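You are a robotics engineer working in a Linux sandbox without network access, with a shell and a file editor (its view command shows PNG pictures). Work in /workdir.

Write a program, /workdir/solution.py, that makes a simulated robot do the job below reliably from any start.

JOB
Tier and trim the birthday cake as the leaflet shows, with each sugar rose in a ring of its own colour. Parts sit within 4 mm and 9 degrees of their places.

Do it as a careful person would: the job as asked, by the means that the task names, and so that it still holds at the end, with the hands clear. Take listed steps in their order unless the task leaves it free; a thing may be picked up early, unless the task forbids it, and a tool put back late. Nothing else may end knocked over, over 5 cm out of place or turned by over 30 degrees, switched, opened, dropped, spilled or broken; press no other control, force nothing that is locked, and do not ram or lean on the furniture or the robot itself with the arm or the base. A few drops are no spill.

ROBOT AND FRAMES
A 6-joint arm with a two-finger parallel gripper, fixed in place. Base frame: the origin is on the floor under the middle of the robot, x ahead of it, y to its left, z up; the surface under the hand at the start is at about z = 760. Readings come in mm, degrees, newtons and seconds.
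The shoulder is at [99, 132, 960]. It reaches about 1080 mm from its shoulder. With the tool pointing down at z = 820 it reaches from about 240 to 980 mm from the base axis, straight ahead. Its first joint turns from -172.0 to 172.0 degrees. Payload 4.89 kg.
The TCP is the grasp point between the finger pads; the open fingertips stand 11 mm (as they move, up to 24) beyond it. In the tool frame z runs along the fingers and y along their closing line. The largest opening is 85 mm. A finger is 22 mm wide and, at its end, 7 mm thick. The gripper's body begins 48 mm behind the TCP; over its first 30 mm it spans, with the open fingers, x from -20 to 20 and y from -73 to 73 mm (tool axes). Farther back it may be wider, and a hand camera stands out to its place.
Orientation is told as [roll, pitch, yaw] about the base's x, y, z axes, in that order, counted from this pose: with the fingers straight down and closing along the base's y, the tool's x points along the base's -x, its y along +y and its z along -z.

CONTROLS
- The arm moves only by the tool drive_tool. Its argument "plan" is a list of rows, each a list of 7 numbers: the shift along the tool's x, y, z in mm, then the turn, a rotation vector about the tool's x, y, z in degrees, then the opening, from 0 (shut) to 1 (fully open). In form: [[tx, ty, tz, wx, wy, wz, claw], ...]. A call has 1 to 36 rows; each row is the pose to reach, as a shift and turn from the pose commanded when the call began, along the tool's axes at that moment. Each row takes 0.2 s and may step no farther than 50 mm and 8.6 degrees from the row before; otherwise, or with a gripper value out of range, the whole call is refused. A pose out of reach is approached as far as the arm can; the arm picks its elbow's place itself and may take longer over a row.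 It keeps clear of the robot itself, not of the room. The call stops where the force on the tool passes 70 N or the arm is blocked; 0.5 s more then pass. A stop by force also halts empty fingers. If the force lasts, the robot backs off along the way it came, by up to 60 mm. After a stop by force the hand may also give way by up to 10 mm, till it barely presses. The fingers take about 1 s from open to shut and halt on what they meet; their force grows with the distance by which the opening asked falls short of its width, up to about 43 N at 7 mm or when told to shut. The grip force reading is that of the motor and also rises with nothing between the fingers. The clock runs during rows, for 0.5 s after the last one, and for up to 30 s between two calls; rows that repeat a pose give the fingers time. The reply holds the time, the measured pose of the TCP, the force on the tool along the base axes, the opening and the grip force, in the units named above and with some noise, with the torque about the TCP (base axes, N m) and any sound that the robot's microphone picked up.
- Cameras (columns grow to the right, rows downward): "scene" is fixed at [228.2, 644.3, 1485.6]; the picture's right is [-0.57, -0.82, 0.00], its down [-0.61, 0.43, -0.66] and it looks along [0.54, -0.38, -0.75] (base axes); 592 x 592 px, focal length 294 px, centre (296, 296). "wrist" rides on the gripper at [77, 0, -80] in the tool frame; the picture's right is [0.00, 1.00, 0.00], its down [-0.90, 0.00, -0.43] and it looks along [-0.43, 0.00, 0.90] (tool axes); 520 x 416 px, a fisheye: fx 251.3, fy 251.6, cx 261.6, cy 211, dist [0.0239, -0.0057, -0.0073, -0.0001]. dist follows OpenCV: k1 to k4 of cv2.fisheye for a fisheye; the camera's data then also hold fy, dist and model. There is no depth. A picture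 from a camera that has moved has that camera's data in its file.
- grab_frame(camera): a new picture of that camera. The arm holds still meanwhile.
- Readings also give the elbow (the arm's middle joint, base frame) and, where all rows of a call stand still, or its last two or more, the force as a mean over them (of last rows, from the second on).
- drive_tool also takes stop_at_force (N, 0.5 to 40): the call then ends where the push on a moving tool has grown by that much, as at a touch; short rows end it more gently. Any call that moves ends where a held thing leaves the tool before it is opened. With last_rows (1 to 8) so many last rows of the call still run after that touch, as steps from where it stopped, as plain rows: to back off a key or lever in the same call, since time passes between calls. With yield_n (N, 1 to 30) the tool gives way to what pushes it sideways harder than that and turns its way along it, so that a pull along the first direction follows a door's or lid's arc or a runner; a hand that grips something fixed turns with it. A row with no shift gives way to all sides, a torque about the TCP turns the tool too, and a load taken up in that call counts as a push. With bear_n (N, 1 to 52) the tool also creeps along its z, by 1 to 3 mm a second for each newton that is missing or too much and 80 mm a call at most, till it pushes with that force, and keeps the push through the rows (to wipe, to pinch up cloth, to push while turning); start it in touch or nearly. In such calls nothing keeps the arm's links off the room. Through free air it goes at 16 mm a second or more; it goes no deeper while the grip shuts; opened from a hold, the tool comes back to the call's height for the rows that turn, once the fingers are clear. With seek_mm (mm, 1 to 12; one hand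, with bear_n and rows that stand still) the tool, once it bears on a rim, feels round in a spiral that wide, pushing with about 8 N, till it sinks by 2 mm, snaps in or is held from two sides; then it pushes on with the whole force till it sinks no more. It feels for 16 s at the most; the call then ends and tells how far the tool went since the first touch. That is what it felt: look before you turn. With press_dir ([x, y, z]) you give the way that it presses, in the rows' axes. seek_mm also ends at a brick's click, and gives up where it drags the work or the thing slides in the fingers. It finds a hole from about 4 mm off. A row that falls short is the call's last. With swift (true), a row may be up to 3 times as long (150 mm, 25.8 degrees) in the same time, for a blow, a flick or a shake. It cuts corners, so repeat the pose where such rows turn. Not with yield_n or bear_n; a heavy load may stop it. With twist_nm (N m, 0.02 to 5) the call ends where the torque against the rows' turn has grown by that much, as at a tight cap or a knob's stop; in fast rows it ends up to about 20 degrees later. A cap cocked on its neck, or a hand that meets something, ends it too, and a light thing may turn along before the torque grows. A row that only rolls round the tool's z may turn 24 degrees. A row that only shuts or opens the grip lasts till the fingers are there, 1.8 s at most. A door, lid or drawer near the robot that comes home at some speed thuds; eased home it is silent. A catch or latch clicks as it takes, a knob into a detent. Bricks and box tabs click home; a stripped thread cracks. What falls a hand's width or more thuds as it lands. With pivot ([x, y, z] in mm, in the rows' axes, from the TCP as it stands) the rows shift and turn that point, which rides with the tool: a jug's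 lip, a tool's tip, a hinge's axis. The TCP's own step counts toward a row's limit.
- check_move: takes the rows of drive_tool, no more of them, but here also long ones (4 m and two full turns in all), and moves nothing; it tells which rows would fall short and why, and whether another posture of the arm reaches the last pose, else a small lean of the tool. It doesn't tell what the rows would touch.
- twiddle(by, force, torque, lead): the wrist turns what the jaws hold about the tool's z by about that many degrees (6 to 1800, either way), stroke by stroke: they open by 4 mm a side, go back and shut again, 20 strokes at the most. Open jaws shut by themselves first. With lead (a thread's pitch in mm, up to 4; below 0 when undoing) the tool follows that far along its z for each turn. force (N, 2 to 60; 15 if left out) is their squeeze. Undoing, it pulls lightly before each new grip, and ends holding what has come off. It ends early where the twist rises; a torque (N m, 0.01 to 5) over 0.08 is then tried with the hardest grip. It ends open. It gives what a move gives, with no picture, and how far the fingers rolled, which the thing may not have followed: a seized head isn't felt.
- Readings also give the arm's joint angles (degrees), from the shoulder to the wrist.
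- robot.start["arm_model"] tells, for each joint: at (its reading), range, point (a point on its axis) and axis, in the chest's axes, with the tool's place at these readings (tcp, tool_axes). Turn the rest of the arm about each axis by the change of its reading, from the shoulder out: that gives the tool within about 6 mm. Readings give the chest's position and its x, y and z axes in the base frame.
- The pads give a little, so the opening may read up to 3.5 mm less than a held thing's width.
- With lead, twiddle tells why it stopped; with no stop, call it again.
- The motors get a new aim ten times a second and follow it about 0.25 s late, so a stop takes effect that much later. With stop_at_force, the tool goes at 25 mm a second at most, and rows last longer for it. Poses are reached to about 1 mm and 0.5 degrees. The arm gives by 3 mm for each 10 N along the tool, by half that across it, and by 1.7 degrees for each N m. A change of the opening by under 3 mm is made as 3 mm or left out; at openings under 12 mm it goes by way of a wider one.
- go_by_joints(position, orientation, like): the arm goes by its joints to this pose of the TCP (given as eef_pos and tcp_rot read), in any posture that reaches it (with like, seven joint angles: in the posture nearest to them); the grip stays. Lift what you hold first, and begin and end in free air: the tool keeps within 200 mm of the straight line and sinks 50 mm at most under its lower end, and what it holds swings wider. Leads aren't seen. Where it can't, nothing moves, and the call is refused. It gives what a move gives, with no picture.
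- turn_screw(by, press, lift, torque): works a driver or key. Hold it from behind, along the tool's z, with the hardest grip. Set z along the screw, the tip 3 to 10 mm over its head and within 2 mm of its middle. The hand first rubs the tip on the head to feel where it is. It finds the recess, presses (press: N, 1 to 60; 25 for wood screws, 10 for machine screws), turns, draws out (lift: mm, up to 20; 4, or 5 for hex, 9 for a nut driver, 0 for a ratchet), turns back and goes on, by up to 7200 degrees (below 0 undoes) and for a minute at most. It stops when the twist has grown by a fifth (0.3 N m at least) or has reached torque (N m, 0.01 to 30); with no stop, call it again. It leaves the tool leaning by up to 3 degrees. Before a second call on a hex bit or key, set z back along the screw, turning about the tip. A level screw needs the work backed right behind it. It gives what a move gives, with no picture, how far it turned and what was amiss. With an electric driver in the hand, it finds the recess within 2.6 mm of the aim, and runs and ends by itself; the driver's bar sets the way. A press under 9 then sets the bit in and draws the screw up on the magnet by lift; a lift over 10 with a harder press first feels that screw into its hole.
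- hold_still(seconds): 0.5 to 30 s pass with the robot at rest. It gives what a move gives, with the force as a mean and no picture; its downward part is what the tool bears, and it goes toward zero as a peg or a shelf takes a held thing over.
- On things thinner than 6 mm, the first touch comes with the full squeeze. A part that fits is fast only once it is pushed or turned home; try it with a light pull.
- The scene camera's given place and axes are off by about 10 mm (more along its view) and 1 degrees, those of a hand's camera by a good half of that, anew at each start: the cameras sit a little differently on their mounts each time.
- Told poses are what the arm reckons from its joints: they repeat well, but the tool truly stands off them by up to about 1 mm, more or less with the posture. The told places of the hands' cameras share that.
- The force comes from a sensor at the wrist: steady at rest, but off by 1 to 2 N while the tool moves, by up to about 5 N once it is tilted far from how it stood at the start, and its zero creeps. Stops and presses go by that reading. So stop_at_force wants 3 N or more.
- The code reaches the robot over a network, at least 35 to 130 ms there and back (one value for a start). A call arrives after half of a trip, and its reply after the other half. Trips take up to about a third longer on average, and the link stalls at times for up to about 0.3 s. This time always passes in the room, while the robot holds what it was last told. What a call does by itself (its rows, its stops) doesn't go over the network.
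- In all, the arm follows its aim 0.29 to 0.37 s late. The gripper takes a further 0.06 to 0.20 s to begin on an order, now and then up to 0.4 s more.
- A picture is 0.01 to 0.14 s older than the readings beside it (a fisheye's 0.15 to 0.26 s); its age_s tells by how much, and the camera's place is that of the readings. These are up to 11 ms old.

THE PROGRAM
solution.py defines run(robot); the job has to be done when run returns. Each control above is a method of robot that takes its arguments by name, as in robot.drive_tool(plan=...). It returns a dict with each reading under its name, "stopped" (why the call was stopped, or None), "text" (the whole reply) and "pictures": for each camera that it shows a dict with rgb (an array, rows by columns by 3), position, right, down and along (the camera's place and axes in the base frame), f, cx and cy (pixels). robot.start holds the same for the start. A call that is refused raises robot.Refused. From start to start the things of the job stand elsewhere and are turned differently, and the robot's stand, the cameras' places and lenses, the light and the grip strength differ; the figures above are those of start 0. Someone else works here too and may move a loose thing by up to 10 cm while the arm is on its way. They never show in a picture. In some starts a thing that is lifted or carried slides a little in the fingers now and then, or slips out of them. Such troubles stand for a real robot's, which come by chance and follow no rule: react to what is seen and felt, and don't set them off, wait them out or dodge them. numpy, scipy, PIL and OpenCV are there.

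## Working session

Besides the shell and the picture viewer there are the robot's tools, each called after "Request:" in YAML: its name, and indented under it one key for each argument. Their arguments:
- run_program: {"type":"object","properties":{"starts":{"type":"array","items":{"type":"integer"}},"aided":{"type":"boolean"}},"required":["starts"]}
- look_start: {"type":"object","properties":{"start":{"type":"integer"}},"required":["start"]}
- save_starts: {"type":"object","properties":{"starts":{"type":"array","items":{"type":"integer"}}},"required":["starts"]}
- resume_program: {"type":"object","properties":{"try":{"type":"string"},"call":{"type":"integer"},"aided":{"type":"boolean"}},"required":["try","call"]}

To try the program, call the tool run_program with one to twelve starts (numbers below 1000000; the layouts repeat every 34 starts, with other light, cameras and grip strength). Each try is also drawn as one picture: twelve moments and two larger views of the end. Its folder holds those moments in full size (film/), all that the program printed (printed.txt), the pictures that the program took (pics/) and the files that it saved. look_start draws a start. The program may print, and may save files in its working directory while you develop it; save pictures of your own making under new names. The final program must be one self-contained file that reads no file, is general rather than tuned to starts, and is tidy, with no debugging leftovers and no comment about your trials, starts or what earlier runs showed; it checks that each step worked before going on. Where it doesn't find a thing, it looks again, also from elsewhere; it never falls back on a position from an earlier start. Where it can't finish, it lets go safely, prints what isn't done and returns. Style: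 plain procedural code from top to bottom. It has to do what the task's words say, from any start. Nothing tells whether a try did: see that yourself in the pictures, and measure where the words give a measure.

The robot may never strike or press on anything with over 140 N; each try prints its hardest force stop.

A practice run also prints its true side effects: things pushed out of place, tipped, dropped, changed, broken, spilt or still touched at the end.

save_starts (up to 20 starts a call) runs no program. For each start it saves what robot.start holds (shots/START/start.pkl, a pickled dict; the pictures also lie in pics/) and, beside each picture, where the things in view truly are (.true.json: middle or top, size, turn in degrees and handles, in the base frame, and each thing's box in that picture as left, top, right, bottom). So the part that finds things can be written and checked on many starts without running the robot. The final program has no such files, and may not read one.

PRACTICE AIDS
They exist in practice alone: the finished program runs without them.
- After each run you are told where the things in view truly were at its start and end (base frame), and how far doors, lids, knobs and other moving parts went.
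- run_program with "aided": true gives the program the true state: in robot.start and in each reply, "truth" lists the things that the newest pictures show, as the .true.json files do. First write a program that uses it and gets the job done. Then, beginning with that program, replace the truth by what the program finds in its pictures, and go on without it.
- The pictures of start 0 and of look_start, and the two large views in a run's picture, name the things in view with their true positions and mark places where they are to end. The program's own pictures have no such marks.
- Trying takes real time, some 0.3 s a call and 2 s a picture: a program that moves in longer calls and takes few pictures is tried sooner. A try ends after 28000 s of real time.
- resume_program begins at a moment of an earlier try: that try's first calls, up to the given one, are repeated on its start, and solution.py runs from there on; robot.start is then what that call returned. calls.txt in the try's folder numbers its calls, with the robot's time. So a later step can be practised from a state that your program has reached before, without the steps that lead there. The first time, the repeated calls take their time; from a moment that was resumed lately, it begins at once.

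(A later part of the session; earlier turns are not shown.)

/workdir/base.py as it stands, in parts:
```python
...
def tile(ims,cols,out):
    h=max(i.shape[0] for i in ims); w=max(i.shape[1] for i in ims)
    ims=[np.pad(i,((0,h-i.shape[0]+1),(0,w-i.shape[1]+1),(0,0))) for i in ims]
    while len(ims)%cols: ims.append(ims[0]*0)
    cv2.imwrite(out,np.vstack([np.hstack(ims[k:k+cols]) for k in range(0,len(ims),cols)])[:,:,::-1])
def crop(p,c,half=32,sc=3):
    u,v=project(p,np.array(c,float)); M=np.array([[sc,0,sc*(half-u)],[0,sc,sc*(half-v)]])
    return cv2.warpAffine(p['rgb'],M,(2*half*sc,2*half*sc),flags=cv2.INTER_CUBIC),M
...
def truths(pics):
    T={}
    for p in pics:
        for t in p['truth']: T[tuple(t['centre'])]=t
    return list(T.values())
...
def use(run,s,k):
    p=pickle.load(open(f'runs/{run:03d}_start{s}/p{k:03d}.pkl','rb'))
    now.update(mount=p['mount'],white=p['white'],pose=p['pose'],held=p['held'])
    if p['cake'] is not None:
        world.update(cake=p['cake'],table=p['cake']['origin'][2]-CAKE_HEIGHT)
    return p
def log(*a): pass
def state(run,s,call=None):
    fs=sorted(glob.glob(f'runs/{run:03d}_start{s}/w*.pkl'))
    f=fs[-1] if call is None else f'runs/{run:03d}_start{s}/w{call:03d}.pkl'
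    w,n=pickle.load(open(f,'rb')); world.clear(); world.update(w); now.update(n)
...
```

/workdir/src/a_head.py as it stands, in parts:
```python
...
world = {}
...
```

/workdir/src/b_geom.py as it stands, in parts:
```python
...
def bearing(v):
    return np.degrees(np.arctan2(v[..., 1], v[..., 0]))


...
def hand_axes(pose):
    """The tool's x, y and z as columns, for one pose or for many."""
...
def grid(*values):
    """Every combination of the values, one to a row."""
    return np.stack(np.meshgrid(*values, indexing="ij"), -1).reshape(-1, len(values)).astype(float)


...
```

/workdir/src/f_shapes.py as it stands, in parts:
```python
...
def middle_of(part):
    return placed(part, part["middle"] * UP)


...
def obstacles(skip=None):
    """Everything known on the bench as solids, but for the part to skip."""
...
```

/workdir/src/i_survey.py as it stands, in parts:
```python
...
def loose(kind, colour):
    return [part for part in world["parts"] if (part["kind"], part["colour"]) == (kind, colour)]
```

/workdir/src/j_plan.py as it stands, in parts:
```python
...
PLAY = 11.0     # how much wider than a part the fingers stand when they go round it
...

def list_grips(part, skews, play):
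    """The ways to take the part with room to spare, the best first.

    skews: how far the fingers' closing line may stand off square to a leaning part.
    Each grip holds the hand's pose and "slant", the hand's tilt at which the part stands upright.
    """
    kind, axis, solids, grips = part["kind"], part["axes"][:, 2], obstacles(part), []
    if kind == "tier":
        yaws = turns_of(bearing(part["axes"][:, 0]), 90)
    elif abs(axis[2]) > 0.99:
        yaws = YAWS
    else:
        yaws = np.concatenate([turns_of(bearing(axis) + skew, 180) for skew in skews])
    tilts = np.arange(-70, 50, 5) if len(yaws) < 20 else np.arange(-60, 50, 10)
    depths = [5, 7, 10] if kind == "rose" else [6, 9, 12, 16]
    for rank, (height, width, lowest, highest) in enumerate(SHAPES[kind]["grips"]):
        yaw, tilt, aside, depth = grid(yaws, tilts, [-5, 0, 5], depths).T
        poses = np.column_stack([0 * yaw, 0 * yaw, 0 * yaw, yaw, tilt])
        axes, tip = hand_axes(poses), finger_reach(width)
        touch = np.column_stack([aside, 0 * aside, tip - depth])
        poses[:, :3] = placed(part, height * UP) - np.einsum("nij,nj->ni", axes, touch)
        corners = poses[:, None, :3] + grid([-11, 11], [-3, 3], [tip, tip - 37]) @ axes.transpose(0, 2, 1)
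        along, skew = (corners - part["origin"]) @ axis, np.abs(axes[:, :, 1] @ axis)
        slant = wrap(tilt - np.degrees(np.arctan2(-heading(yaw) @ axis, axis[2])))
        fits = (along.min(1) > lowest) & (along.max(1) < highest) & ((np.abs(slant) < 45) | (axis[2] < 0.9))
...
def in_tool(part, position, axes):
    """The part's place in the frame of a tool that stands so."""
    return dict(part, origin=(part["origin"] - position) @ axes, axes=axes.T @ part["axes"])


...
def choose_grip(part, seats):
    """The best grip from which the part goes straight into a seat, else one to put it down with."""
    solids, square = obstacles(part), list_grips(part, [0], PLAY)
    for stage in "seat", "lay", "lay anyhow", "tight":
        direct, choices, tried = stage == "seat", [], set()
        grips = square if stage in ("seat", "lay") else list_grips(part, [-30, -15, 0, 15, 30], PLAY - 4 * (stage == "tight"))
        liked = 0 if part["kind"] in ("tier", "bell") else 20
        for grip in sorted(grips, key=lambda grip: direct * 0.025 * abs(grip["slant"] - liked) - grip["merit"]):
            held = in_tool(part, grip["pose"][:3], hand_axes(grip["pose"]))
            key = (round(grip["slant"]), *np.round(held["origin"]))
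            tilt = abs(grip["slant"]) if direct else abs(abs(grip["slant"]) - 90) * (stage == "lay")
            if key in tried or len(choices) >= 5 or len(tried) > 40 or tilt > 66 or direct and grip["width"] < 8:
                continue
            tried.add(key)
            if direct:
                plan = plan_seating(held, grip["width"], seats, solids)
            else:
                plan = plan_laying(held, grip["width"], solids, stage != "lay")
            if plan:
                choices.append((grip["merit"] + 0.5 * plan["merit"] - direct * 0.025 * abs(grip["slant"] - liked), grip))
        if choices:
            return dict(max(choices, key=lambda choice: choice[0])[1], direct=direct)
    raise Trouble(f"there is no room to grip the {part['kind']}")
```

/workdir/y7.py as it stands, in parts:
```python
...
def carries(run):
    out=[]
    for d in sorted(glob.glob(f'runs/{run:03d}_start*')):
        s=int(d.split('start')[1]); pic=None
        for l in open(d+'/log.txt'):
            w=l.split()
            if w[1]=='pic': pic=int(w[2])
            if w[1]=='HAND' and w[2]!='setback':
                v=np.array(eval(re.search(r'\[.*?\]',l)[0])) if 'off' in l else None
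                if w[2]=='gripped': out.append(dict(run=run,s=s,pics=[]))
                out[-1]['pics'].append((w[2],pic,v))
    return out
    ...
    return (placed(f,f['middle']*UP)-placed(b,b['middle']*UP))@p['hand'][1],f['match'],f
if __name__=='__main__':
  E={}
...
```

```bash
cd /workdir && cat src/k_handle.py src/z_job.py dev.py base.py sm.py e6.py
```

```text
# ---------------------------------------------------------------- taking and putting

def is_holding():
    """Whether the fingers still press on the part that they took."""
    held = now["held"]
    if held is None or held["kind"] != "tier" and now["width"] < now["opening"] + 1.2:
        return False
    if now["reply"]["gripper_force"] < 1.5:
        note_reply(now["robot"].hold_still(seconds=0.5))
    return now["reply"]["gripper_force"] >= 1.5


def check_hold():
    if now["held"] is not None and not is_holding():
        raise Trouble(f"the {now['held']['kind']} slipped out")


def feel_down(goal, step, force=4.0):
    """Go to the pose slowly. False if the hand or its part touched something on the way."""
    arrived = move(goal, step=step, settle=2, stop_at_force=force)
    check_hold()
    return arrived


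def squeeze_dowel():
    """Close on the top tier's soft dowel a little harder each time, till it is just enough to carry it."""
    asked = 13.3
    for _ in range(9):
        set_fingers(22)
        set_fingers(asked)
        forces = [now["robot"].hold_still(seconds=0.5)["gripper_force"] for _ in range(3)]
        log("squeeze", asked, forces, now["width"])
        if np.median(forces) >= 4.3 or now["width"] < asked + 0.3:
            return
        asked -= 0.3 if np.median(forces) > 3.5 else 0.5


def pick_up(part, grip, pictures):
    """Come down on the part, make sure that it is still there, grip it and lift it."""
    pose, kind, wide = grip["pose"].copy(), part["kind"], grip["width"] + grip["play"]
    now["opening"] = wide
    travel(raised(pose, HOVER))
    picture = take_picture()
    again = fit_body(part, pictures + [picture, picture], [1.5, 1.5, 1, 0, 0, 0], (3, 2))
    log("hover", outline_match([picture], again), colour_cover(picture, again), again["origin"] - part["origin"])
    if has_moved(picture, again) and len(mishaps_at(part)) < 2:
        raise Trouble(f"the {kind} has been moved")
    pose[:3] += again["origin"] - part["origin"]
    if not (move(raised(pose, 36), settle=0) and feel_down(raised(pose, 12), 4.0) and feel_down(pose, 2.5)):
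        raise Trouble(f"the fingers met something beside the {kind}")
    if kind == "tier":
        squeeze_dowel()
    else:
        set_fingers(grip["width"] - 8)
    log("grip", now["width"], now["reply"]["gripper_force"], now["position"] - pose[:3])
    now["held"] = dict(in_tool(again, now["position"], now["axes"]), width=max(now["width"], grip["width"]))
    if not is_holding() or not -4.5 < now["width"] - grip["width"] < (2.5 if grip["direct"] else 5):
        now["held"] = None
        set_fingers(wide)
        raise Trouble(f"the fingers did not close on the {kind}")
    now["held"]["origin"][1] -= placed(now["held"], grip["height"] * UP)[1]
    world["parts"] = [other for other in world["parts"] if other is not part]
    dev_hand("gripped")
    move(raised(pose, 10), raised(pose, HOVER), step=8.0)
    check_hold()
    dev_hand("lifted")


def let_go():
    """Open the fingers a little and draw the hand straight up. Returns the part where it was left."""
    held, now["held"] = now["held"], None
    part = in_base(held, now["position"], now["axes"])
    set_fingers(held["width"] + PLAY)
    move(raised(now["pose"], HOVER), step=14.0)
    return part


def lay_down():
    """Put the held part down on the free bench."""
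    held, solids = now["held"], obstacles()
    plan = plan_laying(held, held["width"], solids, False) or plan_laying(held, held["width"], solids, True)
    if plan is None:
        raise Trouble(f"there is no place to put the {held['kind']} down")
    log("lay", plan["pose"], plan["drop"])
    travel(raised(plan["pose"], 30), step=carrying_step())
    check_hold()
    dev_hand("laying")
    feel_down(raised(plan["pose"], -1.5), 2.0)
    world["parts"].append(let_go())


def carrying_step():
    return 20.0 if now["held"]["kind"] == "tier" else 35.0


def seat_pose(plan, height):
    return putting_poses(now["held"], seat_place(plan["seat"]) + height * UP, [plan["yaw"]])[0]


def approach_seat(seats):
    """Carry the held part to above all that stands on the cake, and see there that the seat has stayed put."""
    held = now["held"]
    for _ in range(3):
        plan = plan_seating(held, held["width"], seats, obstacles())
        if plan is None:
            raise Trouble(f"there is no room to seat the {held['kind']}")
        base, place = plan["seat"]["base"], seat_place(plan["seat"])
        tops = [part_balls(seated_part(seat)) @ [0, 0, 1, 1] for seat in world["seats"] if seat["filled"]]
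        highest = max([place[2]] + [top.max() for top in tops]) - place[2]
        log("seat", seat_pose(plan, 0), plan["drop"])
        travel(seat_pose(plan, SHAPES[held["kind"]]["tip"] + max(25, highest + 12)), step=carrying_step())
        check_hold()
        picture = take_picture()
        dev_hand("over", picture)
        if not has_moved(picture, with_marks(base, world[base])):
            return plan
        log("base doubted")
        locate(base, look_at(place, 2, 240, (20, 30)))
        if np.linalg.norm(seat_place(plan["seat"]) - place) < 3:
            travel(seat_pose(plan, SHAPES[held["kind"]]["tip"] + 25), step=carrying_step())
            return plan
    raise Trouble("the cake does not stay in its place")


def insert(plan):
    """Lower the held part into its seat by feel. False if it does not find the way in."""
    tip = SHAPES[now["held"]["kind"]]["tip"]
    ahead, resting = heading(plan["yaw"]), now["force"]
    for offset in 0, 3, -3, 6, -6, 9, -9:
        shift = np.array([*(offset * ahead), 0, 0])
        for _ in range(4):
            poses = [now["pose"]]
            for level, step in (tip + 10, 4.5), (tip - 8, 1.3), (plan["drop"], 2.0):
                level = min(level, poses[-1][2] - seat_pose(plan, 0)[2])
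                poses += list(steps_along(poses[-1], seat_pose(plan, level) + shift, step))
            arrived = send(poses[1:] + poses[-1:] * 2, stop_at_force=3.5)
            check_hold()
            height, push = now["position"][2] - seat_pose(plan, 0)[2], now["force"] - resting
            log("insert", offset, arrived, height, push)
            if arrived or height < plan["drop"] + 2:
                return True
            if height > tip - 3 or np.hypot(*push[:2]) < 1 or push[2] > 4:
                break
            shift[:2] += 0.7 * unit(push[:2])
        if height < tip - 9:
            return True
        move(raised(now["pose"], max(tip - height, 0) + 6), step=5.0)
    return False


def check_seat(seat):
    """Look whether the part sits in its seat, and note where its tier now stands."""
    base, pictures = seat["base"], []
    seat["filled"] = True
    for _ in range(3):
        target = (seat_place(seat) + 2 * world[base]["origin"]) / 3
        pictures = look_at(target, 1, 225, (25, 35), pictures)
        locate(base, pictures)
        expected = seated_part(seat)
        part = fit_body(expected, pictures, [1, 1, 3, 0, 0, 0], (4, 2))
        log("seated", part["origin"] - expected["origin"], part["match"])
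        if part["match"] > 0.45 and np.linalg.norm(part["origin"] - expected["origin"]) < 3:
            return
    seat["filled"] = False
    raise Trouble(f"the {seat['kind']} does not sit in its place")


def set_tier_down(plan):
    """Lower the top tier till its pegs meet the pillars, let go, and look that it has sunk in level."""
    seat = plan["seat"]
    arrived = feel_down(seat_pose(plan, TIER_PEG + 8), 2.5, 3.0) and feel_down(seat_pose(plan, 1), 1.2, 3.0)
    log("tier down", arrived, now["position"][2] - seat_pose(plan, 0)[2])
    tier = let_go()
    world["parts"].append(tier)
    pictures = look_at(seat_place(seat), 2, 200, (10, 35))
    guess = dict(make_tier(seat_place(seat)), axes=world["cake"]["axes"])
    fits = [fit_body(dict(guess, origin=guess["origin"] + lift * UP), pictures, [3, 3, 3, 2, 2, 3], (10, 6, 3, 2))
            for lift in (0, 6, 12)]
    tier.update(max(fits, key=lambda fit: fit["match"]))
    off, lean = np.linalg.norm(tier["origin"] - guess["origin"]), angle_between(tier["axes"][:, 2], UP)
    log("tier", tier["origin"] - guess["origin"], tier["match"], lean)
    if tier["match"] < 0.6 or off > 3.5 or lean > 2:
        raise Trouble("the top tier does not sit on its pillars")
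    seat["filled"], world["tier"] = True, world["parts"].pop()


def seat_held_part(seats):
    kind = now["held"]["kind"]
    plan = approach_seat(seats)
    if kind == "tier":
        return set_tier_down(plan)
    if not insert(plan):
        raise Trouble(f"the {kind} does not go into its seat")
    let_go()
    check_seat(plan["seat"])


# ---------------------------------------------------------------- the job

STEPS = [("rose", "pink", "pink roses"), ("rose", "yellow", "yellow roses"), ("pillar", "pale", "pillars"),
         ("tier", "white", "top tier"), ("bell", "brass", "bell"), ("candle", "blue", "candles")]


def empty_seats(kind, colour):
    return [seat for seat in world["seats"] if (seat["kind"], seat["colour"]) == (kind, colour) and not seat["filled"]]


def fetch_one(kind, colour):
    """Bring one part a stage nearer to its seat: into it, or onto its side on the free bench."""
    dev_state(kind, colour)
    if not loose(kind, colour):
        survey(kind)
    if not loose(kind, colour):
        raise Trouble(f"no more {kind} is to be seen")
    part = min(loose(kind, colour), key=lambda part: 3 * len(mishaps_at(part)) + part["axes"][2, 2])
    part, pictures = look_closely(part)
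    attempt = dict(place=middle_of(part), pose=None)
    try:
        grip = choose_grip(part, empty_seats(kind, colour))
        attempt["pose"] = grip["pose"]
        log("==", kind, colour, part["origin"] - world["middle"], part["axes"][:, 2].round(2).tolist(), part["match"], part.get("pin"), "grip", grip["pose"][3:], grip["width"], grip["slant"], grip["room"], grip["direct"])
        pick_up(part, grip, pictures)
    except Trouble:
        world["mishaps"].append(attempt)
        raise
    if grip["direct"]:
        seat_held_part(empty_seats(kind, colour))
    else:
        lay_down()


def recover():
    """After a mishap: get the hand empty and clear."""
    if not is_holding():
        now["held"] = None
    if clearance(now["pose"], max(now["opening"], now["width"]), obstacles(), load_balls())[0] < 15:
        move(raised(now["pose"], HOVER), step=8.0)
    if now["held"] is not None:
        lay_down()


def do_step(kind, colour):
    for _ in range(20):
        if not empty_seats(kind, colour):
            return
        try:
            recover()
            fetch_one(kind, colour)
        except Trouble as trouble:
            print(f"Setback: {trouble}.")
            log("SETBACK", str(trouble)); dev_hand("setback")
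    if empty_seats(kind, colour):
        raise Trouble(f"the {kind} could not be put in its place")


def run(robot):
    now.update(robot=dev_wrap(robot), opening=FULL_OPEN, held=None, mount=np.zeros(6),
               shoulder=np.array(robot.start["chest position"]) + [60, 0, 0])
    world.update(tray=None, rack=[], parts=[], mishaps=[], seats=make_seats())
    note_reply(robot.start)
    try:
        if not dev_resume():
            note_bench(find_cake())
            calibrate()
            log("calibrated", now["mount"], world["cake"]["origin"])
            survey_trimmings()
            log("survey", [part["kind"][0] + part["colour"][0] for part in world["parts"]])
        for kind, colour, _ in STEPS:
            do_step(kind, colour)
    except Trouble as trouble:
        print(f"Stopped: {trouble}.")
    missing = [name for kind, colour, name in STEPS if empty_seats(kind, colour)]
    print("Not done: " + ", ".join(missing) + "." if missing else "The cake is tiered and trimmed.")


import pickle, time
RESUME=None
def log(*a):
    with open('log.txt','a') as f: print('%.0f'%now['reply']['t'],*[np.round(x,1).tolist() if isinstance(x,np.ndarray) else round(float(x),2) if isinstance(x,(float,np.floating)) else x for x in a],file=f)
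_count=[0]; _calls=[0]
class dev_wrap:
    def __init__(s,r): s.r=r; s.Refused=r.Refused; s.start=r.start
    def __getattr__(s,n):
        def call(**k):
            r=getattr(s.r,n)(**k); _calls[0]+=1
            if r.get('stopped') and 'as was asked' not in r['stopped']: log('STOP call',_calls[0],r['stopped'][:160],r['eef_pos'])
            return r
        return call
def dev_state(*a):
    pickle.dump((world,{k:v for k,v in now.items() if k not in('robot','reply')}),open('w%03d.pkl'%_calls[0],'wb')); log('state',_calls[0],*a)
def dev_resume():
    if not RESUME: return False
    w,n=pickle.loads(RESUME); world.update(w); now.update(n); return True
def take_picture():
    r=now['robot'].grab_frame(camera='wrist'); picture=dict(r['pictures']['wrist'])
    left, _, right = np.linalg.svd(np.column_stack([picture["right"], picture["down"], picture["along"]]))
    picture.update(told_axes=left @ right, hand=(now["position"], now["axes"]), width=now["width"])
    _count[0]+=1
    pickle.dump(dict(picture,truth=r.get('truth'),pose=now['pose'],mount=now['mount'],white=now.get('white'),held=now['held'],t=now['reply']['t'],cake=world.get('cake')),open('p%03d.pkl'%_count[0],'wb'))
    log('  pic',_count[0],now['pose'].round())
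    now['truth']=r.get('truth')
    return picture
def dev_hand(tag,picture=None):
    if picture is None: take_picture()
    held=now['held']
    if held is None or not now['truth']: return
    ch={'rose':-0.6,'bell':25.3,'candle':21.0,'pillar':3.5,'tier':-17}[held['kind']]
    b=in_base(held,now['position'],now['axes']); c=placed(b,ch*UP)
    T=[t for t in now['truth'] if held['kind'] in t['name'] and np.linalg.norm(c-t['centre'])<40]
    if not T: return log('HAND',tag,'not in truth')
    t=min(T,key=lambda t:np.linalg.norm(c-t['centre']))
    log('HAND',tag,held['kind'],'tool off',(t['centre']-c)@now['axes'],'tilt',angle_between(b['axes'][:,2],UP),t['tilt'],'w',now['width'],now['reply']['gripper_force'])
import glob,pickle,os,sys,time
for _f in sorted(glob.glob('src/*.py')):
    exec(compile(open(_f).read(),_f,'exec'))
now.update(shoulder=np.array([60,0,960.]),mount=np.zeros(6),opening=85.,white=np.array([210.,203,192]))
np.set_printoptions(precision=1,suppress=True,linewidth=170)
STARTS=[1,2,5,6,9,11,13,15]
def load(s,n):
    f=f'runs/012_start{s}/{n}.pkl'
    return pickle.load(open(f,'rb')) if os.path.exists(f) else None
def tile(ims,cols,out):
    h=max(i.shape[0] for i in ims); w=max(i.shape[1] for i in ims)
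    ims=[np.pad(i,((0,h-i.shape[0]+1),(0,w-i.shape[1]+1),(0,0))) for i in ims]
    while len(ims)%cols: ims.append(ims[0]*0)
    cv2.imwrite(out,np.vstack([np.hstack(ims[k:k+cols]) for k in range(0,len(ims),cols)])[:,:,::-1])
def crop(p,c,half=32,sc=3):
    u,v=project(p,np.array(c,float)); M=np.array([[sc,0,sc*(half-u)],[0,sc,sc*(half-v)]])
    return cv2.warpAffine(p['rgb'],M,(2*half*sc,2*half*sc),flags=cv2.INTER_CUBIC),M
def setup(s):
    m,w,c=pickle.load(open('cals.pkl','rb'))[s]
    now.update(mount=m,white=w); world.clear(); world.update(cake=c,table=c['origin'][2]-CAKE_HEIGHT); return c['origin']
def truths(pics):
    T={}
    for p in pics:
        for t in p['truth']: T[tuple(t['centre'])]=t
    return list(T.values())
CH={'rose':-0.6,'bell':25.3,'candle':21.0,'pillar':3.5}
def compare(parts,T,quiet=False):
    used=set()
    for q in parts:
        c=placed(q,CH[q['kind']]*UP); d=[np.linalg.norm(c-t['centre']) for t in T]; k=int(np.argmin(d)); t=T[k]; used.add(k)
        tilt=angle_between(q['axes'][:,2],UP)
        if q['kind']=='candle' and d[k]>8: continue
        bad=q['kind'] not in t['name'] or d[k]>3 or abs(tilt-t['tilt'])>5
        if bad or not quiet: print('  ','BAD' if bad else '   ',q['kind'],q['colour'],t['name'].split()[1],c-t['centre'],'z',t['centre'][2],'tilt %.0f/%d m%.2f pin%.2f bm%.2f'%(tilt,t['tilt'],q['match'],q.get('pin',0),q.get('bm',0)))
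    return used
def overlay(p,body,half=40,sc=4,extra=None):
    c=placed(body,body.get('middle',0)*UP); im,M=crop(p,c,half,sc); e=find_edges(p,body,3)
    for r,uv in zip(e,project(p,placed(body,e[:,:3]))):
        cv2.circle(im,tuple(int(round(x)) for x in M@[*uv,1]),1,(0,255,0) if r[7]>.35 and abs(r[8])<1.6 else (255,0,0),-1)
    if 'kind' in body:
        uv=project(p,placed(body,-SHAPES[body['kind']]['tip']*UP)); cv2.circle(im,tuple(int(round(x)) for x in M@[*uv,1]),2,(0,0,255),-1)
    return im
def use(run,s,k):
    p=pickle.load(open(f'runs/{run:03d}_start{s}/p{k:03d}.pkl','rb'))
    now.update(mount=p['mount'],white=p['white'],pose=p['pose'],held=p['held'])
    if p['cake'] is not None:
        world.update(cake=p['cake'],table=p['cake']['origin'][2]-CAKE_HEIGHT)
    return p
def log(*a): pass
def state(run,s,call=None):
    fs=sorted(glob.glob(f'runs/{run:03d}_start{s}/w*.pkl'))
    f=fs[-1] if call is None else f'runs/{run:03d}_start{s}/w{call:03d}.pkl'
    w,n=pickle.load(open(f,'rb')); world.clear(); world.update(w); now.update(n)
def culprit(pose,opening,load=None):
    S=obstacles(); c=[clearance(pose,opening,[x],load)[0] for x in S]; k=int(np.argmin(c)); return round(c[k],1),k,S[k][0],S[k][1].round().tolist()
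import sys,re,glob
# sm.py run : short digest of the logs
for d in sorted(glob.glob(f'runs/{int(sys.argv[1]):03d}_start*'),key=lambda d:int(d.split('start')[1])):
    if len(sys.argv)>2 and d.split('start')[1] not in sys.argv[2:]: continue
    print('--',d); ref=None
    for l in open(d+'/log.txt'):
        l=l.rstrip(); w=l.split()
        if w[1]=='HAND' and 'off' in l:
            v=eval(re.search(r'\[.*?\]',l)[0]); a,b=map(float,re.search(r'tilt (\S+) (\S+)',l).groups())
            if w[2]=='gripped': ref=v
            if max(map(abs,v))>3 or abs(a-b)>5 or ref and max(abs(x-y) for x,y in zip(v,ref))>2.5: print(l[:110],ref)
        elif w[1] in('SETBACK','STOP','base') or w[1]=='insert' and 'False' in l or w[1]=='tier' and w[2]!='down': print(l[:200])
        elif w[1]=='squeeze': last=l
        elif w[1]=='tier': print(last[4:],'|',l[4:])


_rng=np.random.default_rng(0)
_real=seat_held_part
def seat_held_part(seats):
    held=now['held']
    if held['colour']=='pink': return _real(seats)
    world.setdefault('tier',dict(make_tier(world['cake']['origin']+110*UP)))
    plan=plan_seating(held,held['width'],seats,obstacles())
    goal=seat_pose(plan,SHAPES[held['kind']]['tip']+(25 if held['kind']!='pillar' else 50))
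    f=_rng.uniform(0.1,1.0); mid=now['pose']+f*(goal-now['pose']); mid[2]=max(mid[2],min(goal[2],now['pose'][2]+2.5*f*(goal[2]-now['pose'][2])))
    travel(mid); now['held']=None; set_fingers(60); now['robot'].hold_still(seconds=3)
    c=now['position'].copy(); c[2]=floor_under(c)+12
    log('DROP',held['kind'],now['position']-world['middle'])
    look_at(c,4,240,(0,20,30))
    plan['seat']['kind']='done'
def run(robot):
    global _rng
    _rng=np.random.default_rng(int(robot.start['eef_pos'][0]*10))
    now.update(robot=dev_wrap(robot), opening=FULL_OPEN, held=None, mount=np.zeros(6), shoulder=np.array(robot.start["chest position"]) + [60, 0, 0])
    world.update(tray=None, rack=[], parts=[], mishaps=[], seats=make_seats())
    note_reply(robot.start)
    note_bench(find_cake()); calibrate(); survey_trimmings()
    for kind,colour,n in ('rose','pink',3),('pillar','pale',4),('bell','brass',1),('candle','blue',4),('rose','yellow',2):
        for _ in range(n):
            try: recover(); fetch_one(kind,colour)
            except Trouble as t: log('SETBACK',str(t))
    dev_state()
```

View /workdir/start0/pics/000_scene.png

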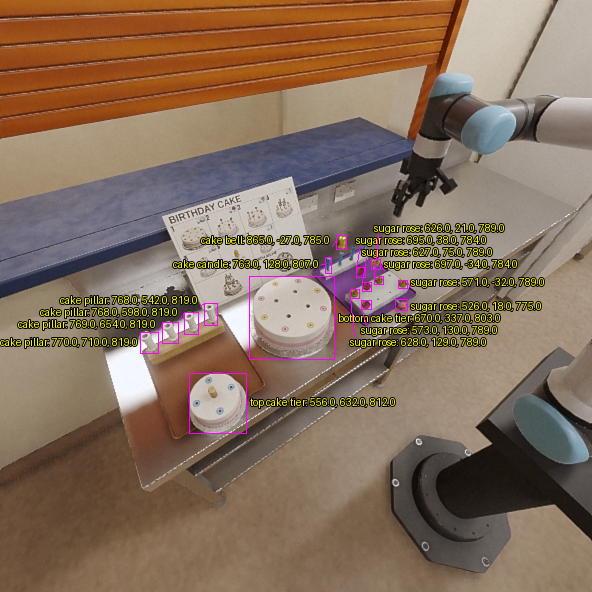

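```bash
cd /workdir && cat > z1.py <<'E'
exec(open('base.py').read())
import re
def drops(run=19):
    out=[]
    for d in sorted(glob.glob(f'runs/{run:03d}_start*')):
        s=int(d.split('start')[1]); L=open(d+'/log.txt').read().splitlines(); st=None
        for i,l in enumerate(L):
            w=l.split()
            if w[1]=='state': st=int(w[2])
            if w[1]=='DROP':
                ks=[]
                for m in L[i+1:i+6]:
                    if m.split()[1]=='pic': ks.append(int(m.split()[2]))
                    else: break
                out.append((s,w[2],eval(l[l.index('['):]),ks[:4],st))
    return out
if __name__=='__main__':
    ims=[]
    for s,kind,pos,ks,st in drops():
        if kind!=sys.argv[1]: continue
        P=[use(19,s,k) for k in ks]; state(19,s,st); T=[t for t in truths(P) if kind in t['name']]
        c=world['middle']+pos
        T=[t for t in T if t['tilt']>10 or t['centre'][2]>830]
        if not T: print(s,kind,pos,'none'); continue
        t=min(T,key=lambda t:np.hypot(*(t['centre']-c)[:2]))
        print(s,ks[0],pos,(t['centre']-world['middle']).round(),t['tilt'],t.get('size'))
        ims+= [crop(p,t['centre'],70,2)[0] for p in P[:2]]
    tile(ims[:30],6,'v/d.png')
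    print(t)
E
python z1.py pillar
```

```text
14 41 [48.2, 70.9, 238.7] [ 24. -35. 100.] 90 [24.0, 24.0, 105.0]
14 50 [-12.8, 87.3, 240.2] [-116.  110.   13.] 90 [24.0, 24.0, 105.0]
14 59 [-32.4, -24.9, 238.5] [ 24. -35. 100.] 90 [24.0, 24.0, 105.0]
14 68 [58.6, 122.7, 239.7] [132. 117.  14.] 92 [24.0, 24.0, 105.0]
16 40 [43.9, 59.0, 239.8] [ 46.  62. 138.] 0 [24.0, 24.0, 105.0]
16 49 [-16.6, 83.1, 238.6] [-32.  33.  95.] 86 [24.0, 24.0, 105.0]
16 58 [-10.6, 14.8, 240.2] [-12.  16. 139.] 1 [24.0, 24.0, 105.0]
16 67 [44.7, 45.3, 238.9] [35. 53. 98.] 90 [24.0, 24.0, 105.0]
17 41 [46.0, 72.8, 239.6] [ 36. 262.  30.] 108 [24.0, 24.0, 105.0]
17 50 [-4.3, 103.9, 239.6] [ -6. 106. 139.] 0 [24.0, 24.0, 105.0]
17 59 [74.1, 213.8, 192.8] [ 36. 262.  30.] 108 [24.0, 24.0, 105.0]
17 68 [69.8, 153.4, 238.0] [ 32. 139.  11.] 90 [24.0, 24.0, 105.0]
19 42 [40.3, 46.2, 240.3] [140. 164.  11.] 90 [24.0, 24.0, 105.0]
19 51 [-26.0, 55.7, 240.4] [-23.  54. 139.] 1 [24.0, 24.0, 105.0]
19 60 [4.9, 54.2, 239.3] [  3.  55. 139.] 1 [24.0, 24.0, 105.0]
19 69 [83.2, 272.1, 186.8] [165. 246.  14.] 94 [24.0, 24.0, 105.0]
23 36 [64.6, 119.1, 238.9] [-12. 149.  12.] 90 [24.0, 24.0, 105.0]
23 45 [5.2, 129.4, 239.4] [-12. 149.  12.] 88 [24.0, 24.0, 105.0]
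23 54 [61.5, 183.5, 212.8] [ 67. 175.  18.] 92 [24.0, 24.0, 105.0]
23 63 [32.4, -23.6, 238.5] [-23.  -5.  99.] 90 [24.0, 24.0, 105.0]
{'name': 'cake pillar', 'centre': [647.0, 192.0, 859.0], 'size': [24.0, 24.0, 105.0], 'yaw': -105.0, 'tilt': 90, 'foot_top_z': [844.0, 874.0]}
```

View /workdir/v/d.png

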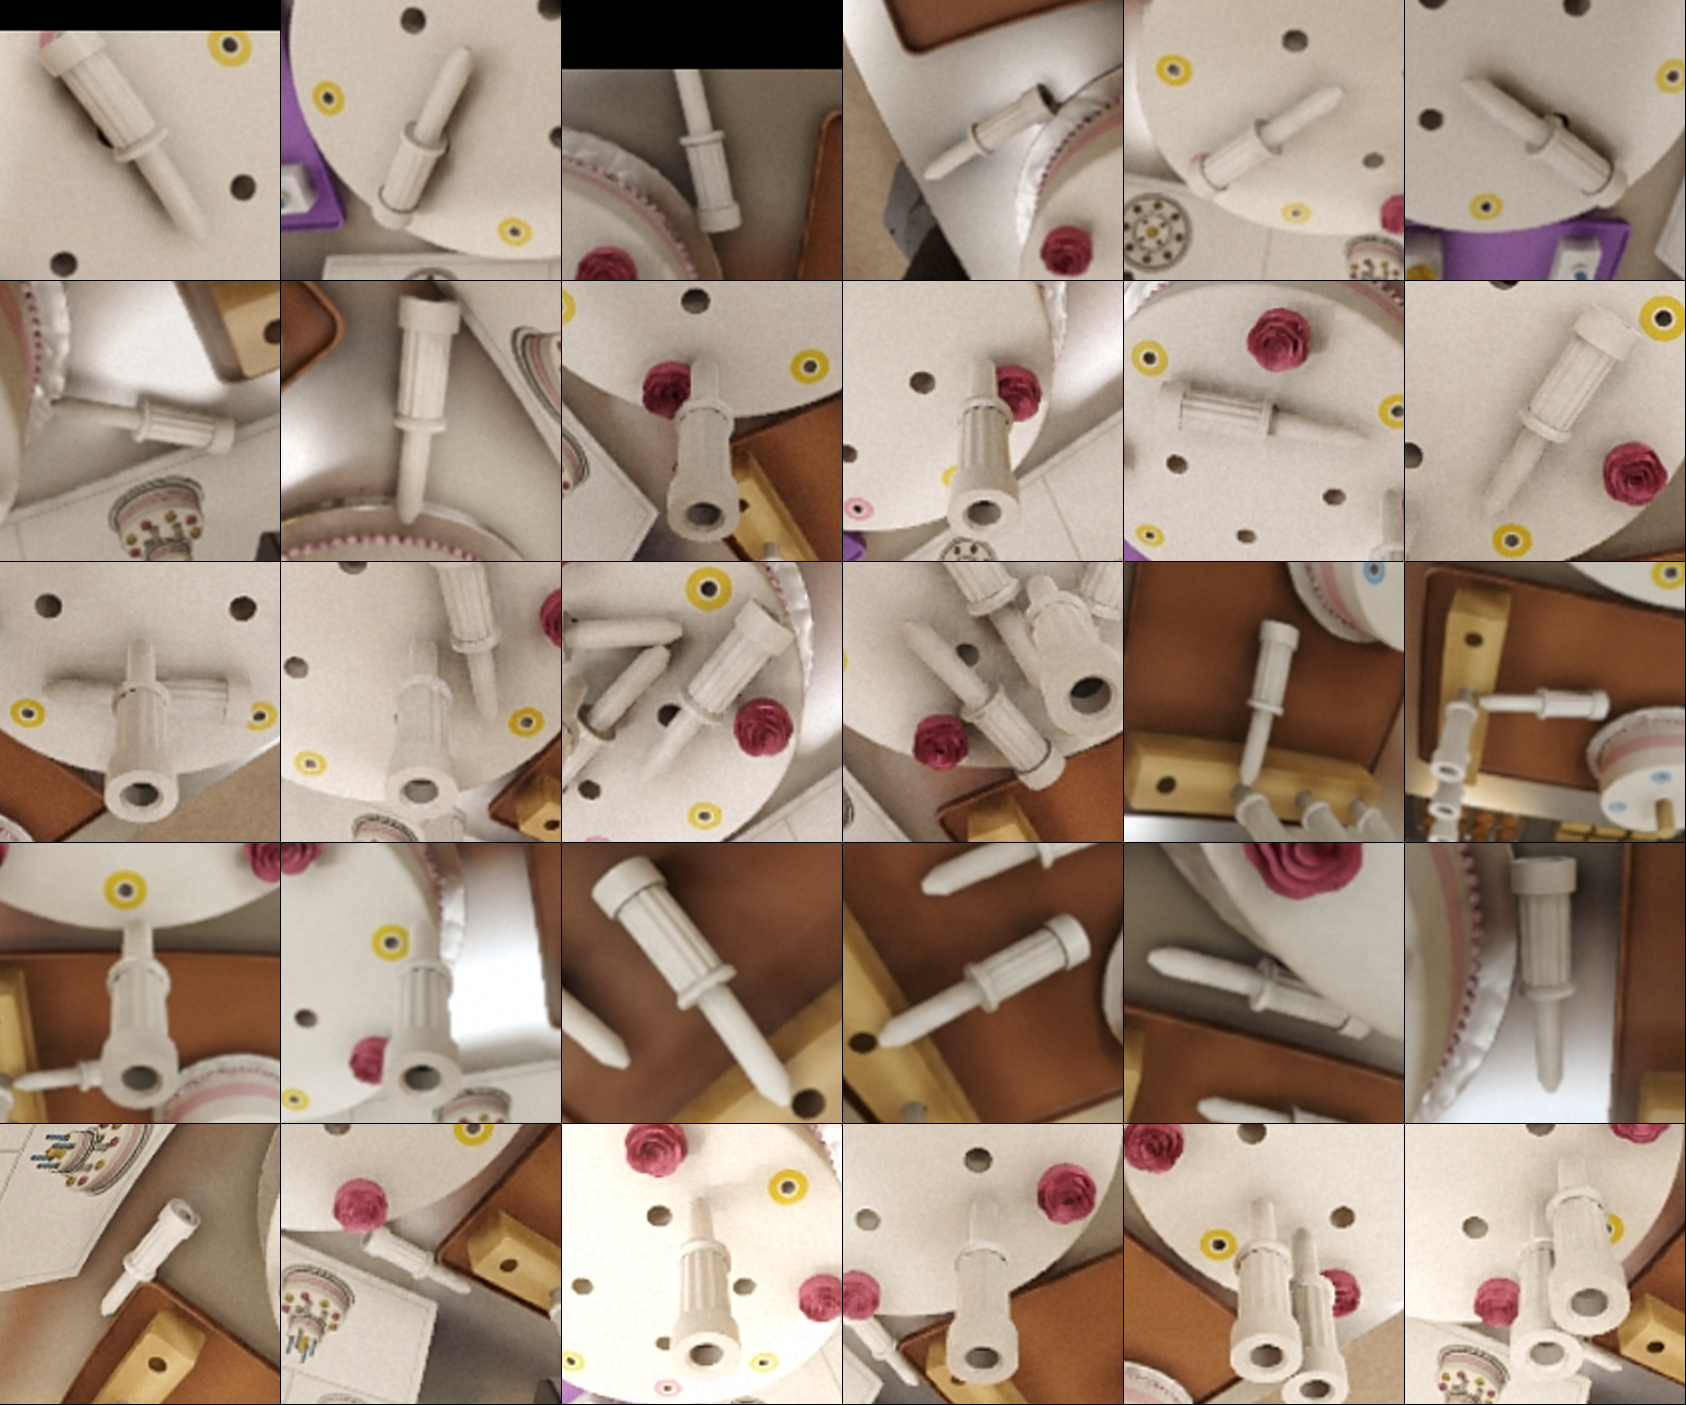

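```bash
cd /workdir && ls runs/018_start46/w*.pkl | tr '\n' ' ' && grep -n "SETBACK\|state" runs/018_start46/log.txt | head -30; cat y4.py; cat y3.py
```

```text
runs/018_start46/w023.pkl runs/018_start46/w030.pkl runs/018_start46/w050.pkl runs/018_start46/w057.pkl runs/018_start46/w077.pkl runs/018_start46/w098.pkl runs/018_start46/w121.pkl runs/018_start46/w128.pkl runs/018_start46/w135.pkl runs/018_start46/w142.pkl runs/018_start46/w149.pkl runs/018_start46/w156.pkl runs/018_start46/w163.pkl runs/018_start46/w170.pkl runs/018_start46/w177.pkl runs/018_start46/w184.pkl runs/018_start46/w191.pkl runs/018_start46/w198.pkl 14:41 state 23 rose pink
18:57 SETBACK there is no room to grip the rose
20:57 state 30 rose pink
38:98 state 50 rose pink
44:109 SETBACK the rose has been moved
46:109 state 57 rose pink
64:148 state 77 rose pink
79:193 state 98 rose pink
98:241 state 121 rose pink
102:254 SETBACK there is no room to grip the rose
104:254 state 128 rose pink
108:265 SETBACK there is no room to grip the rose
110:265 state 135 rose pink
114:276 SETBACK there is no room to grip the rose
116:276 state 142 rose pink
120:287 SETBACK there is no room to grip the rose
122:287 state 149 rose pink
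126:298 SETBACK there is no room to grip the rose
128:298 state 156 rose pink
132:309 SETBACK there is no room to grip the rose
134:309 state 163 rose pink
138:320 SETBACK there is no room to grip the rose
140:320 state 170 rose pink
144:331 SETBACK there is no room to grip the rose
146:331 state 177 rose pink
150:342 SETBACK there is no room to grip the rose
152:342 state 184 rose pink
156:353 SETBACK there is no room to grip the rose
158:353 state 191 rose pink
162:364 SETBACK there is no room to grip the rose
exec(open('y3.py').read().split("if __name__")[0])
rng=np.random.default_rng(int(sys.argv[1])); bad=0; N=0; stats={}
for run,s in (14,8),(14,7),(14,4),(13,5),(13,2),(13,11):
    rebuild(run,s,(8,9,10,11),()); base=[q for q in world['parts'] if q['axes'][2,2]>.99]
    n=0
    while n<25:
        tilt=rng.choice([88,95,140,180]); az=rng.uniform(0,360)
        axis=np.sin(np.radians(tilt))*heading(az)+np.cos(np.radians(tilt))*UP
        c=world['middle']+[rng.uniform(-190,225),rng.uniform(-420,-215),0]
        world['parts']=list(base); S=obstacles()
        for z in np.arange({88:13.5,95:13.5,140:12,180:9.7}[tilt],19,1.):
            q=make_part('rose','pink',c+z*UP-9.7*axis,axis); B=part_balls(q); B[0,3]=min(13,z-.5)
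            if ball_gap(B[None,:,:3],B[:,3],S,10.)[0]>-0.3: break
        else: continue
        n+=1; world['parts'].append(q); t0=time.time()
        try:
            g=choose_grip(q,[x for x in world['seats'] if x['colour']=='pink']); k=('direct' if g['direct'] else 'lay',g['play'])
        except Trouble: k='none'; print(s,(c-world['middle'])[:2],'tray',((c-world['tray']['origin'])@world['tray']['axes'])[:2],z,tilt,round(az),'near',round(min(np.linalg.norm(middle_of(o)-middle_of(q)) for o in base)))
        stats.setdefault(k,[]).append(time.time()-t0)
print({k:(len(v),round(max(v),1)) for k,v in stats.items()})
exec(open('base.py').read())
def rebuild(run,s,ks,close):
    S=[use(run,s,k) for k in ks]; C=[use(run,s,k) for k in close]
    world.update(tray=None, rack=[], parts=[], seats=make_seats()); note_bench(world['cake'])
    centre = world["middle"] + [40, -340, 0]
    world['tray']=find_tray(S,centre); world['parts']=find_trimmings(S,centre,260)
    return C
if __name__=='__main__':
  for run,s,close,at in (14,8,(36,37,38,39),[776,15,780]),(14,7,(12,13,14),[491,-171,777]):
    C=rebuild(run,s,(8,9,10,11),close)
    note_parts(find_trimmings(C,np.array(at,float),120),C,('rose','bell','candle'))
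    part=min(world['parts'],key=lambda q:np.linalg.norm(middle_of(q)-at))
    print(s,middle_of(part),middle_of(part)-world['middle'],part['axes'][:,2]*10,part['match'],part['pin'])
    t0=time.time(); G=list_grips(part); print(len(G),time.time()-t0)
    seen=set()
    for g in G:
        key=(round(g['pose'][3]),round(g['pose'][4]),g['width'])
        if key in seen: continue
        seen.add(key)
        held=in_tool(part,g['pose'][:3],hand_axes(g['pose']))
        if len(seen)<14: print(key,'%.1f slant %.0f'%(g['room'],g['slant']),held['origin'],plan_laying(held,g['width'],obstacles(part)) is not None)
```

```bash
cd /workdir && cat > z2.py <<'E'
exec(open('base.py').read())
state(18,46,128)
q=loose('rose','pink')[0]; T=world['tray']
print(middle_of(q)-world['middle'],(middle_of(q)-T['origin'])@T['axes'],q['axes'][:,2]*100,bearing(q['axes'][:,2]))
for o in world['parts']: print(o['kind'],((middle_of(o)-T['origin'])@T['axes']))
L=open('runs/018_start46/log.txt').read().splitlines()[98:103]; print(L)
ks=[int(l.split()[2]) for l in L if l.split()[1]=='pic']
tile([crop(use(18,46,k),middle_of(q),90,3)[0] for k in ks],3,'v/d.png')
E
python z2.py
```

```text
[ 118.3 -298.1   17.3] [123.1  -5.6  17.3] [-95.2 -30.7  -0.1] -162.1250043022858
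rose [-158.8  -94.8   31.6]
rose [-39.5  83.1  38. ]
rose [-41.3 -25.1  37.9]
bell [27.   1.  28.2]
candle [ 92.5 -80.9  58.5]
candle [ 93.3 -27.1  58.3]
candle [95.3 80.9 58.1]
rose [123.1  -5.6  17.3]
rose [ 38.9 -74.5  34.9]
candle [94.3 26.9 58.3]
['244   pic 49 [872.0, -12.0, 898.0, -120.0, 28.0]', '248   pic 50 [876.0, -40.0, 899.0, -30.0, 8.0]', '254   pic 51 [854.0, -53.0, 897.0, 75.0, 28.0]', '254 SETBACK there is no room to grip the rose', '254   pic 52 [854.0, -53.0, 897.0, 75.0, 28.0]']
```

View /workdir/v/d.png

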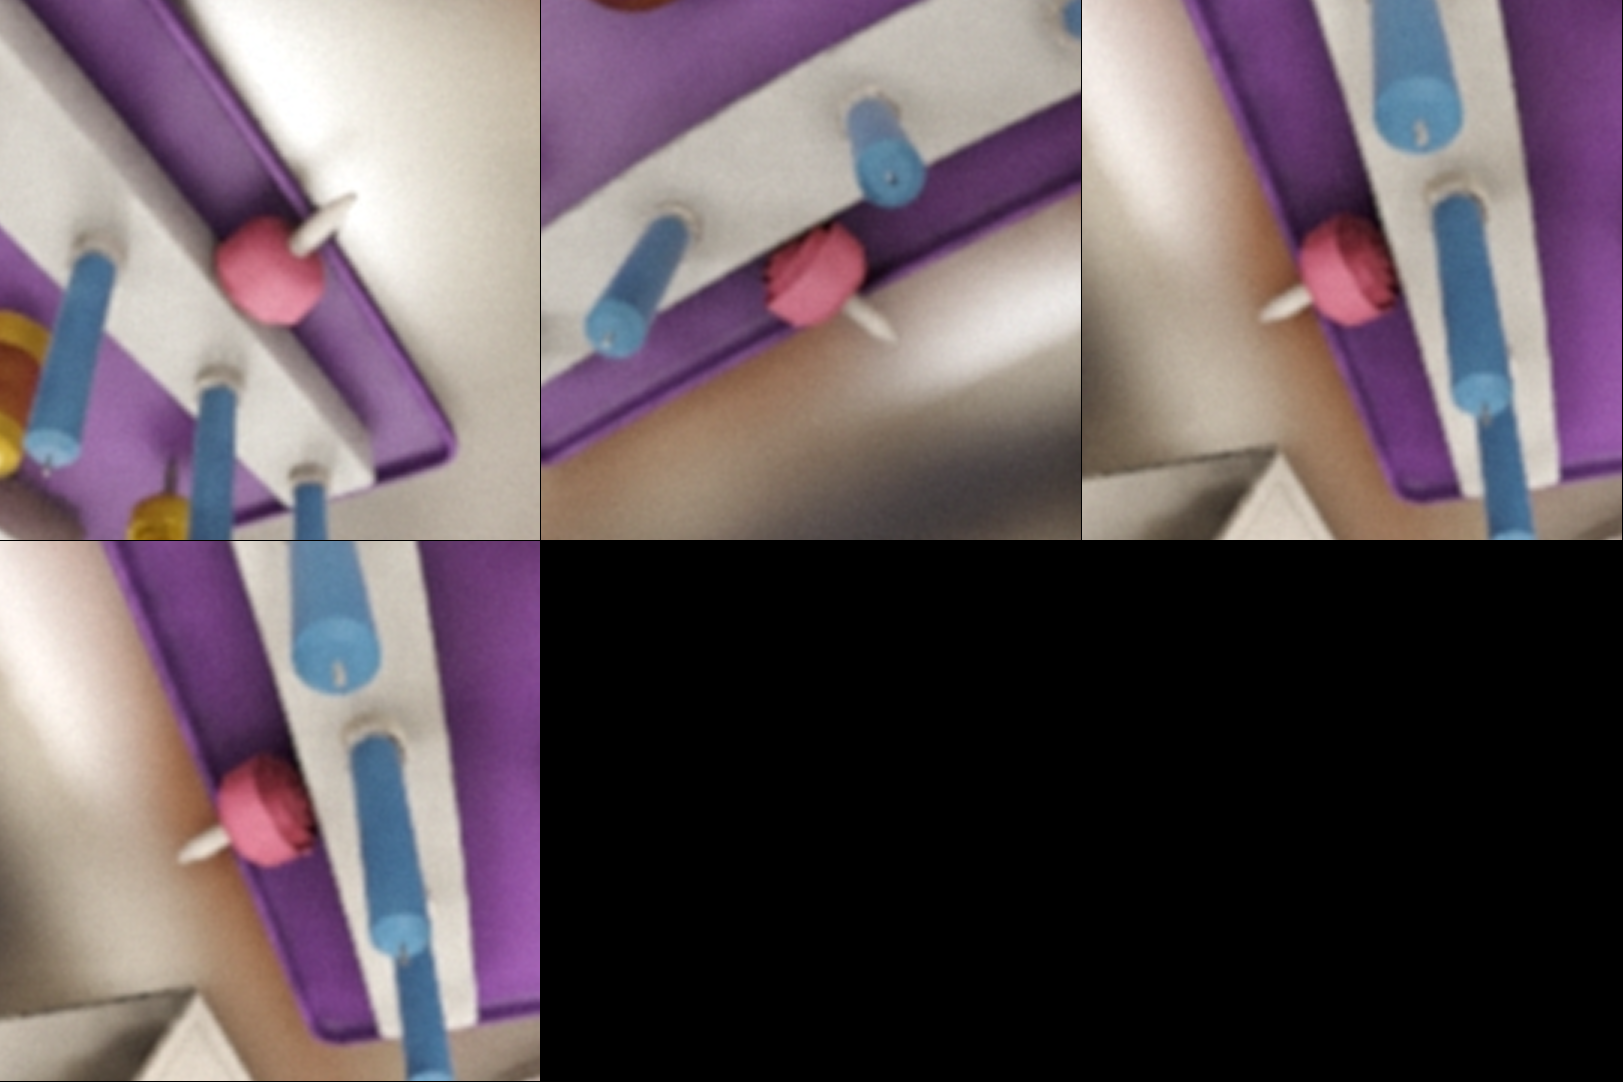

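```bash
cd /workdir && python - <<'E'
import re
p='src/j_plan.py'; s=open(p).read()
s=s.replace('''def list_grips(part, skews, play):
    """The ways to take the part with room to spare, the best first.

    skews: how far the fingers' closing line may stand off square to a leaning part.
    Each grip holds the hand's pose and "slant", the hand's tilt at which the part stands upright.
    """
    kind, axis, solids, grips = part["kind"], part["axes"][:, 2], obstacles(part), []
''','''def list_grips(part, daring):
    """The ways to take the part with room to spare, the best first.

    With daring 1 and 2 the fingers may close askew to the part and take it ever nearer to their tips.
    Each grip holds the hand's pose and "slant", the hand's tilt at which the part stands upright.
    """
    kind, axis, solids, grips = part["kind"], part["axes"][:, 2], obstacles(part), []
    skews = [[0], [-30, -15, 0, 15, 30], [-40, -30, -20, -10, 0, 10, 20, 30, 40]][daring]
    asides = [[-5, 0, 5], [-6, -3, 0, 3, 6], [-8, -4, 0, 4, 8]][daring]
    depths = ([5, 7, 10] if kind == "rose" else [6, 9, 12, 16]) + [3.5, 2.2][:daring]
    play = PLAY - 4 * (daring == 2)
''')
s=s.replace('''    depths = [5, 7, 10] if kind == "rose" else [6, 9, 12, 16]
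''','')
s=s.replace("grid(yaws, tilts, [-5, 0, 5], depths).T","grid(yaws, tilts, asides, depths).T")
s=s.replace('''    solids, square = obstacles(part), list_grips(part, [0], PLAY)
''','''    solids, square = obstacles(part), list_grips(part, 0)
''')
s=s.replace('''list_grips(part, [-30, -15, 0, 15, 30], PLAY - 4 * (stage == "tight"))''','''list_grips(part, 1 + (stage == "tight"))''')
open(p,'w').write(s)
E
cat > z3.py <<'E'
exec(open('base.py').read())
state(18,46,128); world['mishaps']=[]
q=loose('rose','pink')[0]
t0=time.time(); g=choose_grip(q,[x for x in world['seats'] if x['colour']=='pink' and not x['filled']]); print(g,time.time()-t0, in_tool(q,g['pose'][:3],hand_axes(g['pose']))['origin'])
E
python z3.py; sed -i "s/world.update(tray=None, rack=\[\], parts=\[\], seats/world.update(tray=None, rack=[], parts=[], mishaps=[], seats/" y3.py; (python y4.py 1 & python y4.py 2 & wait); nproc
```

```text
{'pose': array([883.4, -23.9, 798.7,  17.9,   0. ]), 'height': -12, 'width': 6.3, 'play': 11.0, 'slant': np.float64(-90.0582966713768), 'merit': np.float64(-0.3863320510362783), 'room': np.float64(1.8269795612715143), 'direct': False} 1.0045270919799805 [15.  -0.  20.4]
5 [  25.6 -342.8] tray [ 22.8 -40. ] 17.0 140 148 near 31
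5 [  43.9 -268.4] tray [41.7 34.3] 17.5 95 232 near 34
5 [   6.  -349.8] tray [  3.2 -46.9] 17.5 88 72 near 28
{('lay', 11.0): (127, 1.5), ('direct', 11.0): (14, 1.9), ('lay', 7.0): (6, 1.9), 'none': (3, 1.1)}
4 [  58.2 -311.8] tray [ 63.7 -17.1] 17.0 140 108 near 42
5 [   1.5 -331.2] tray [ -1.2 -28.2] 17.5 95 106 near 44
5 [ 218.8 -233.1] tray [216.9  68.2] 13.5 95 173 near 107
{('lay', 11.0): (123, 1.2), ('direct', 11.0): (20, 1.7), ('lay', 7.0): (4, 2.1), 'none': (3, 1.5)}
2
```

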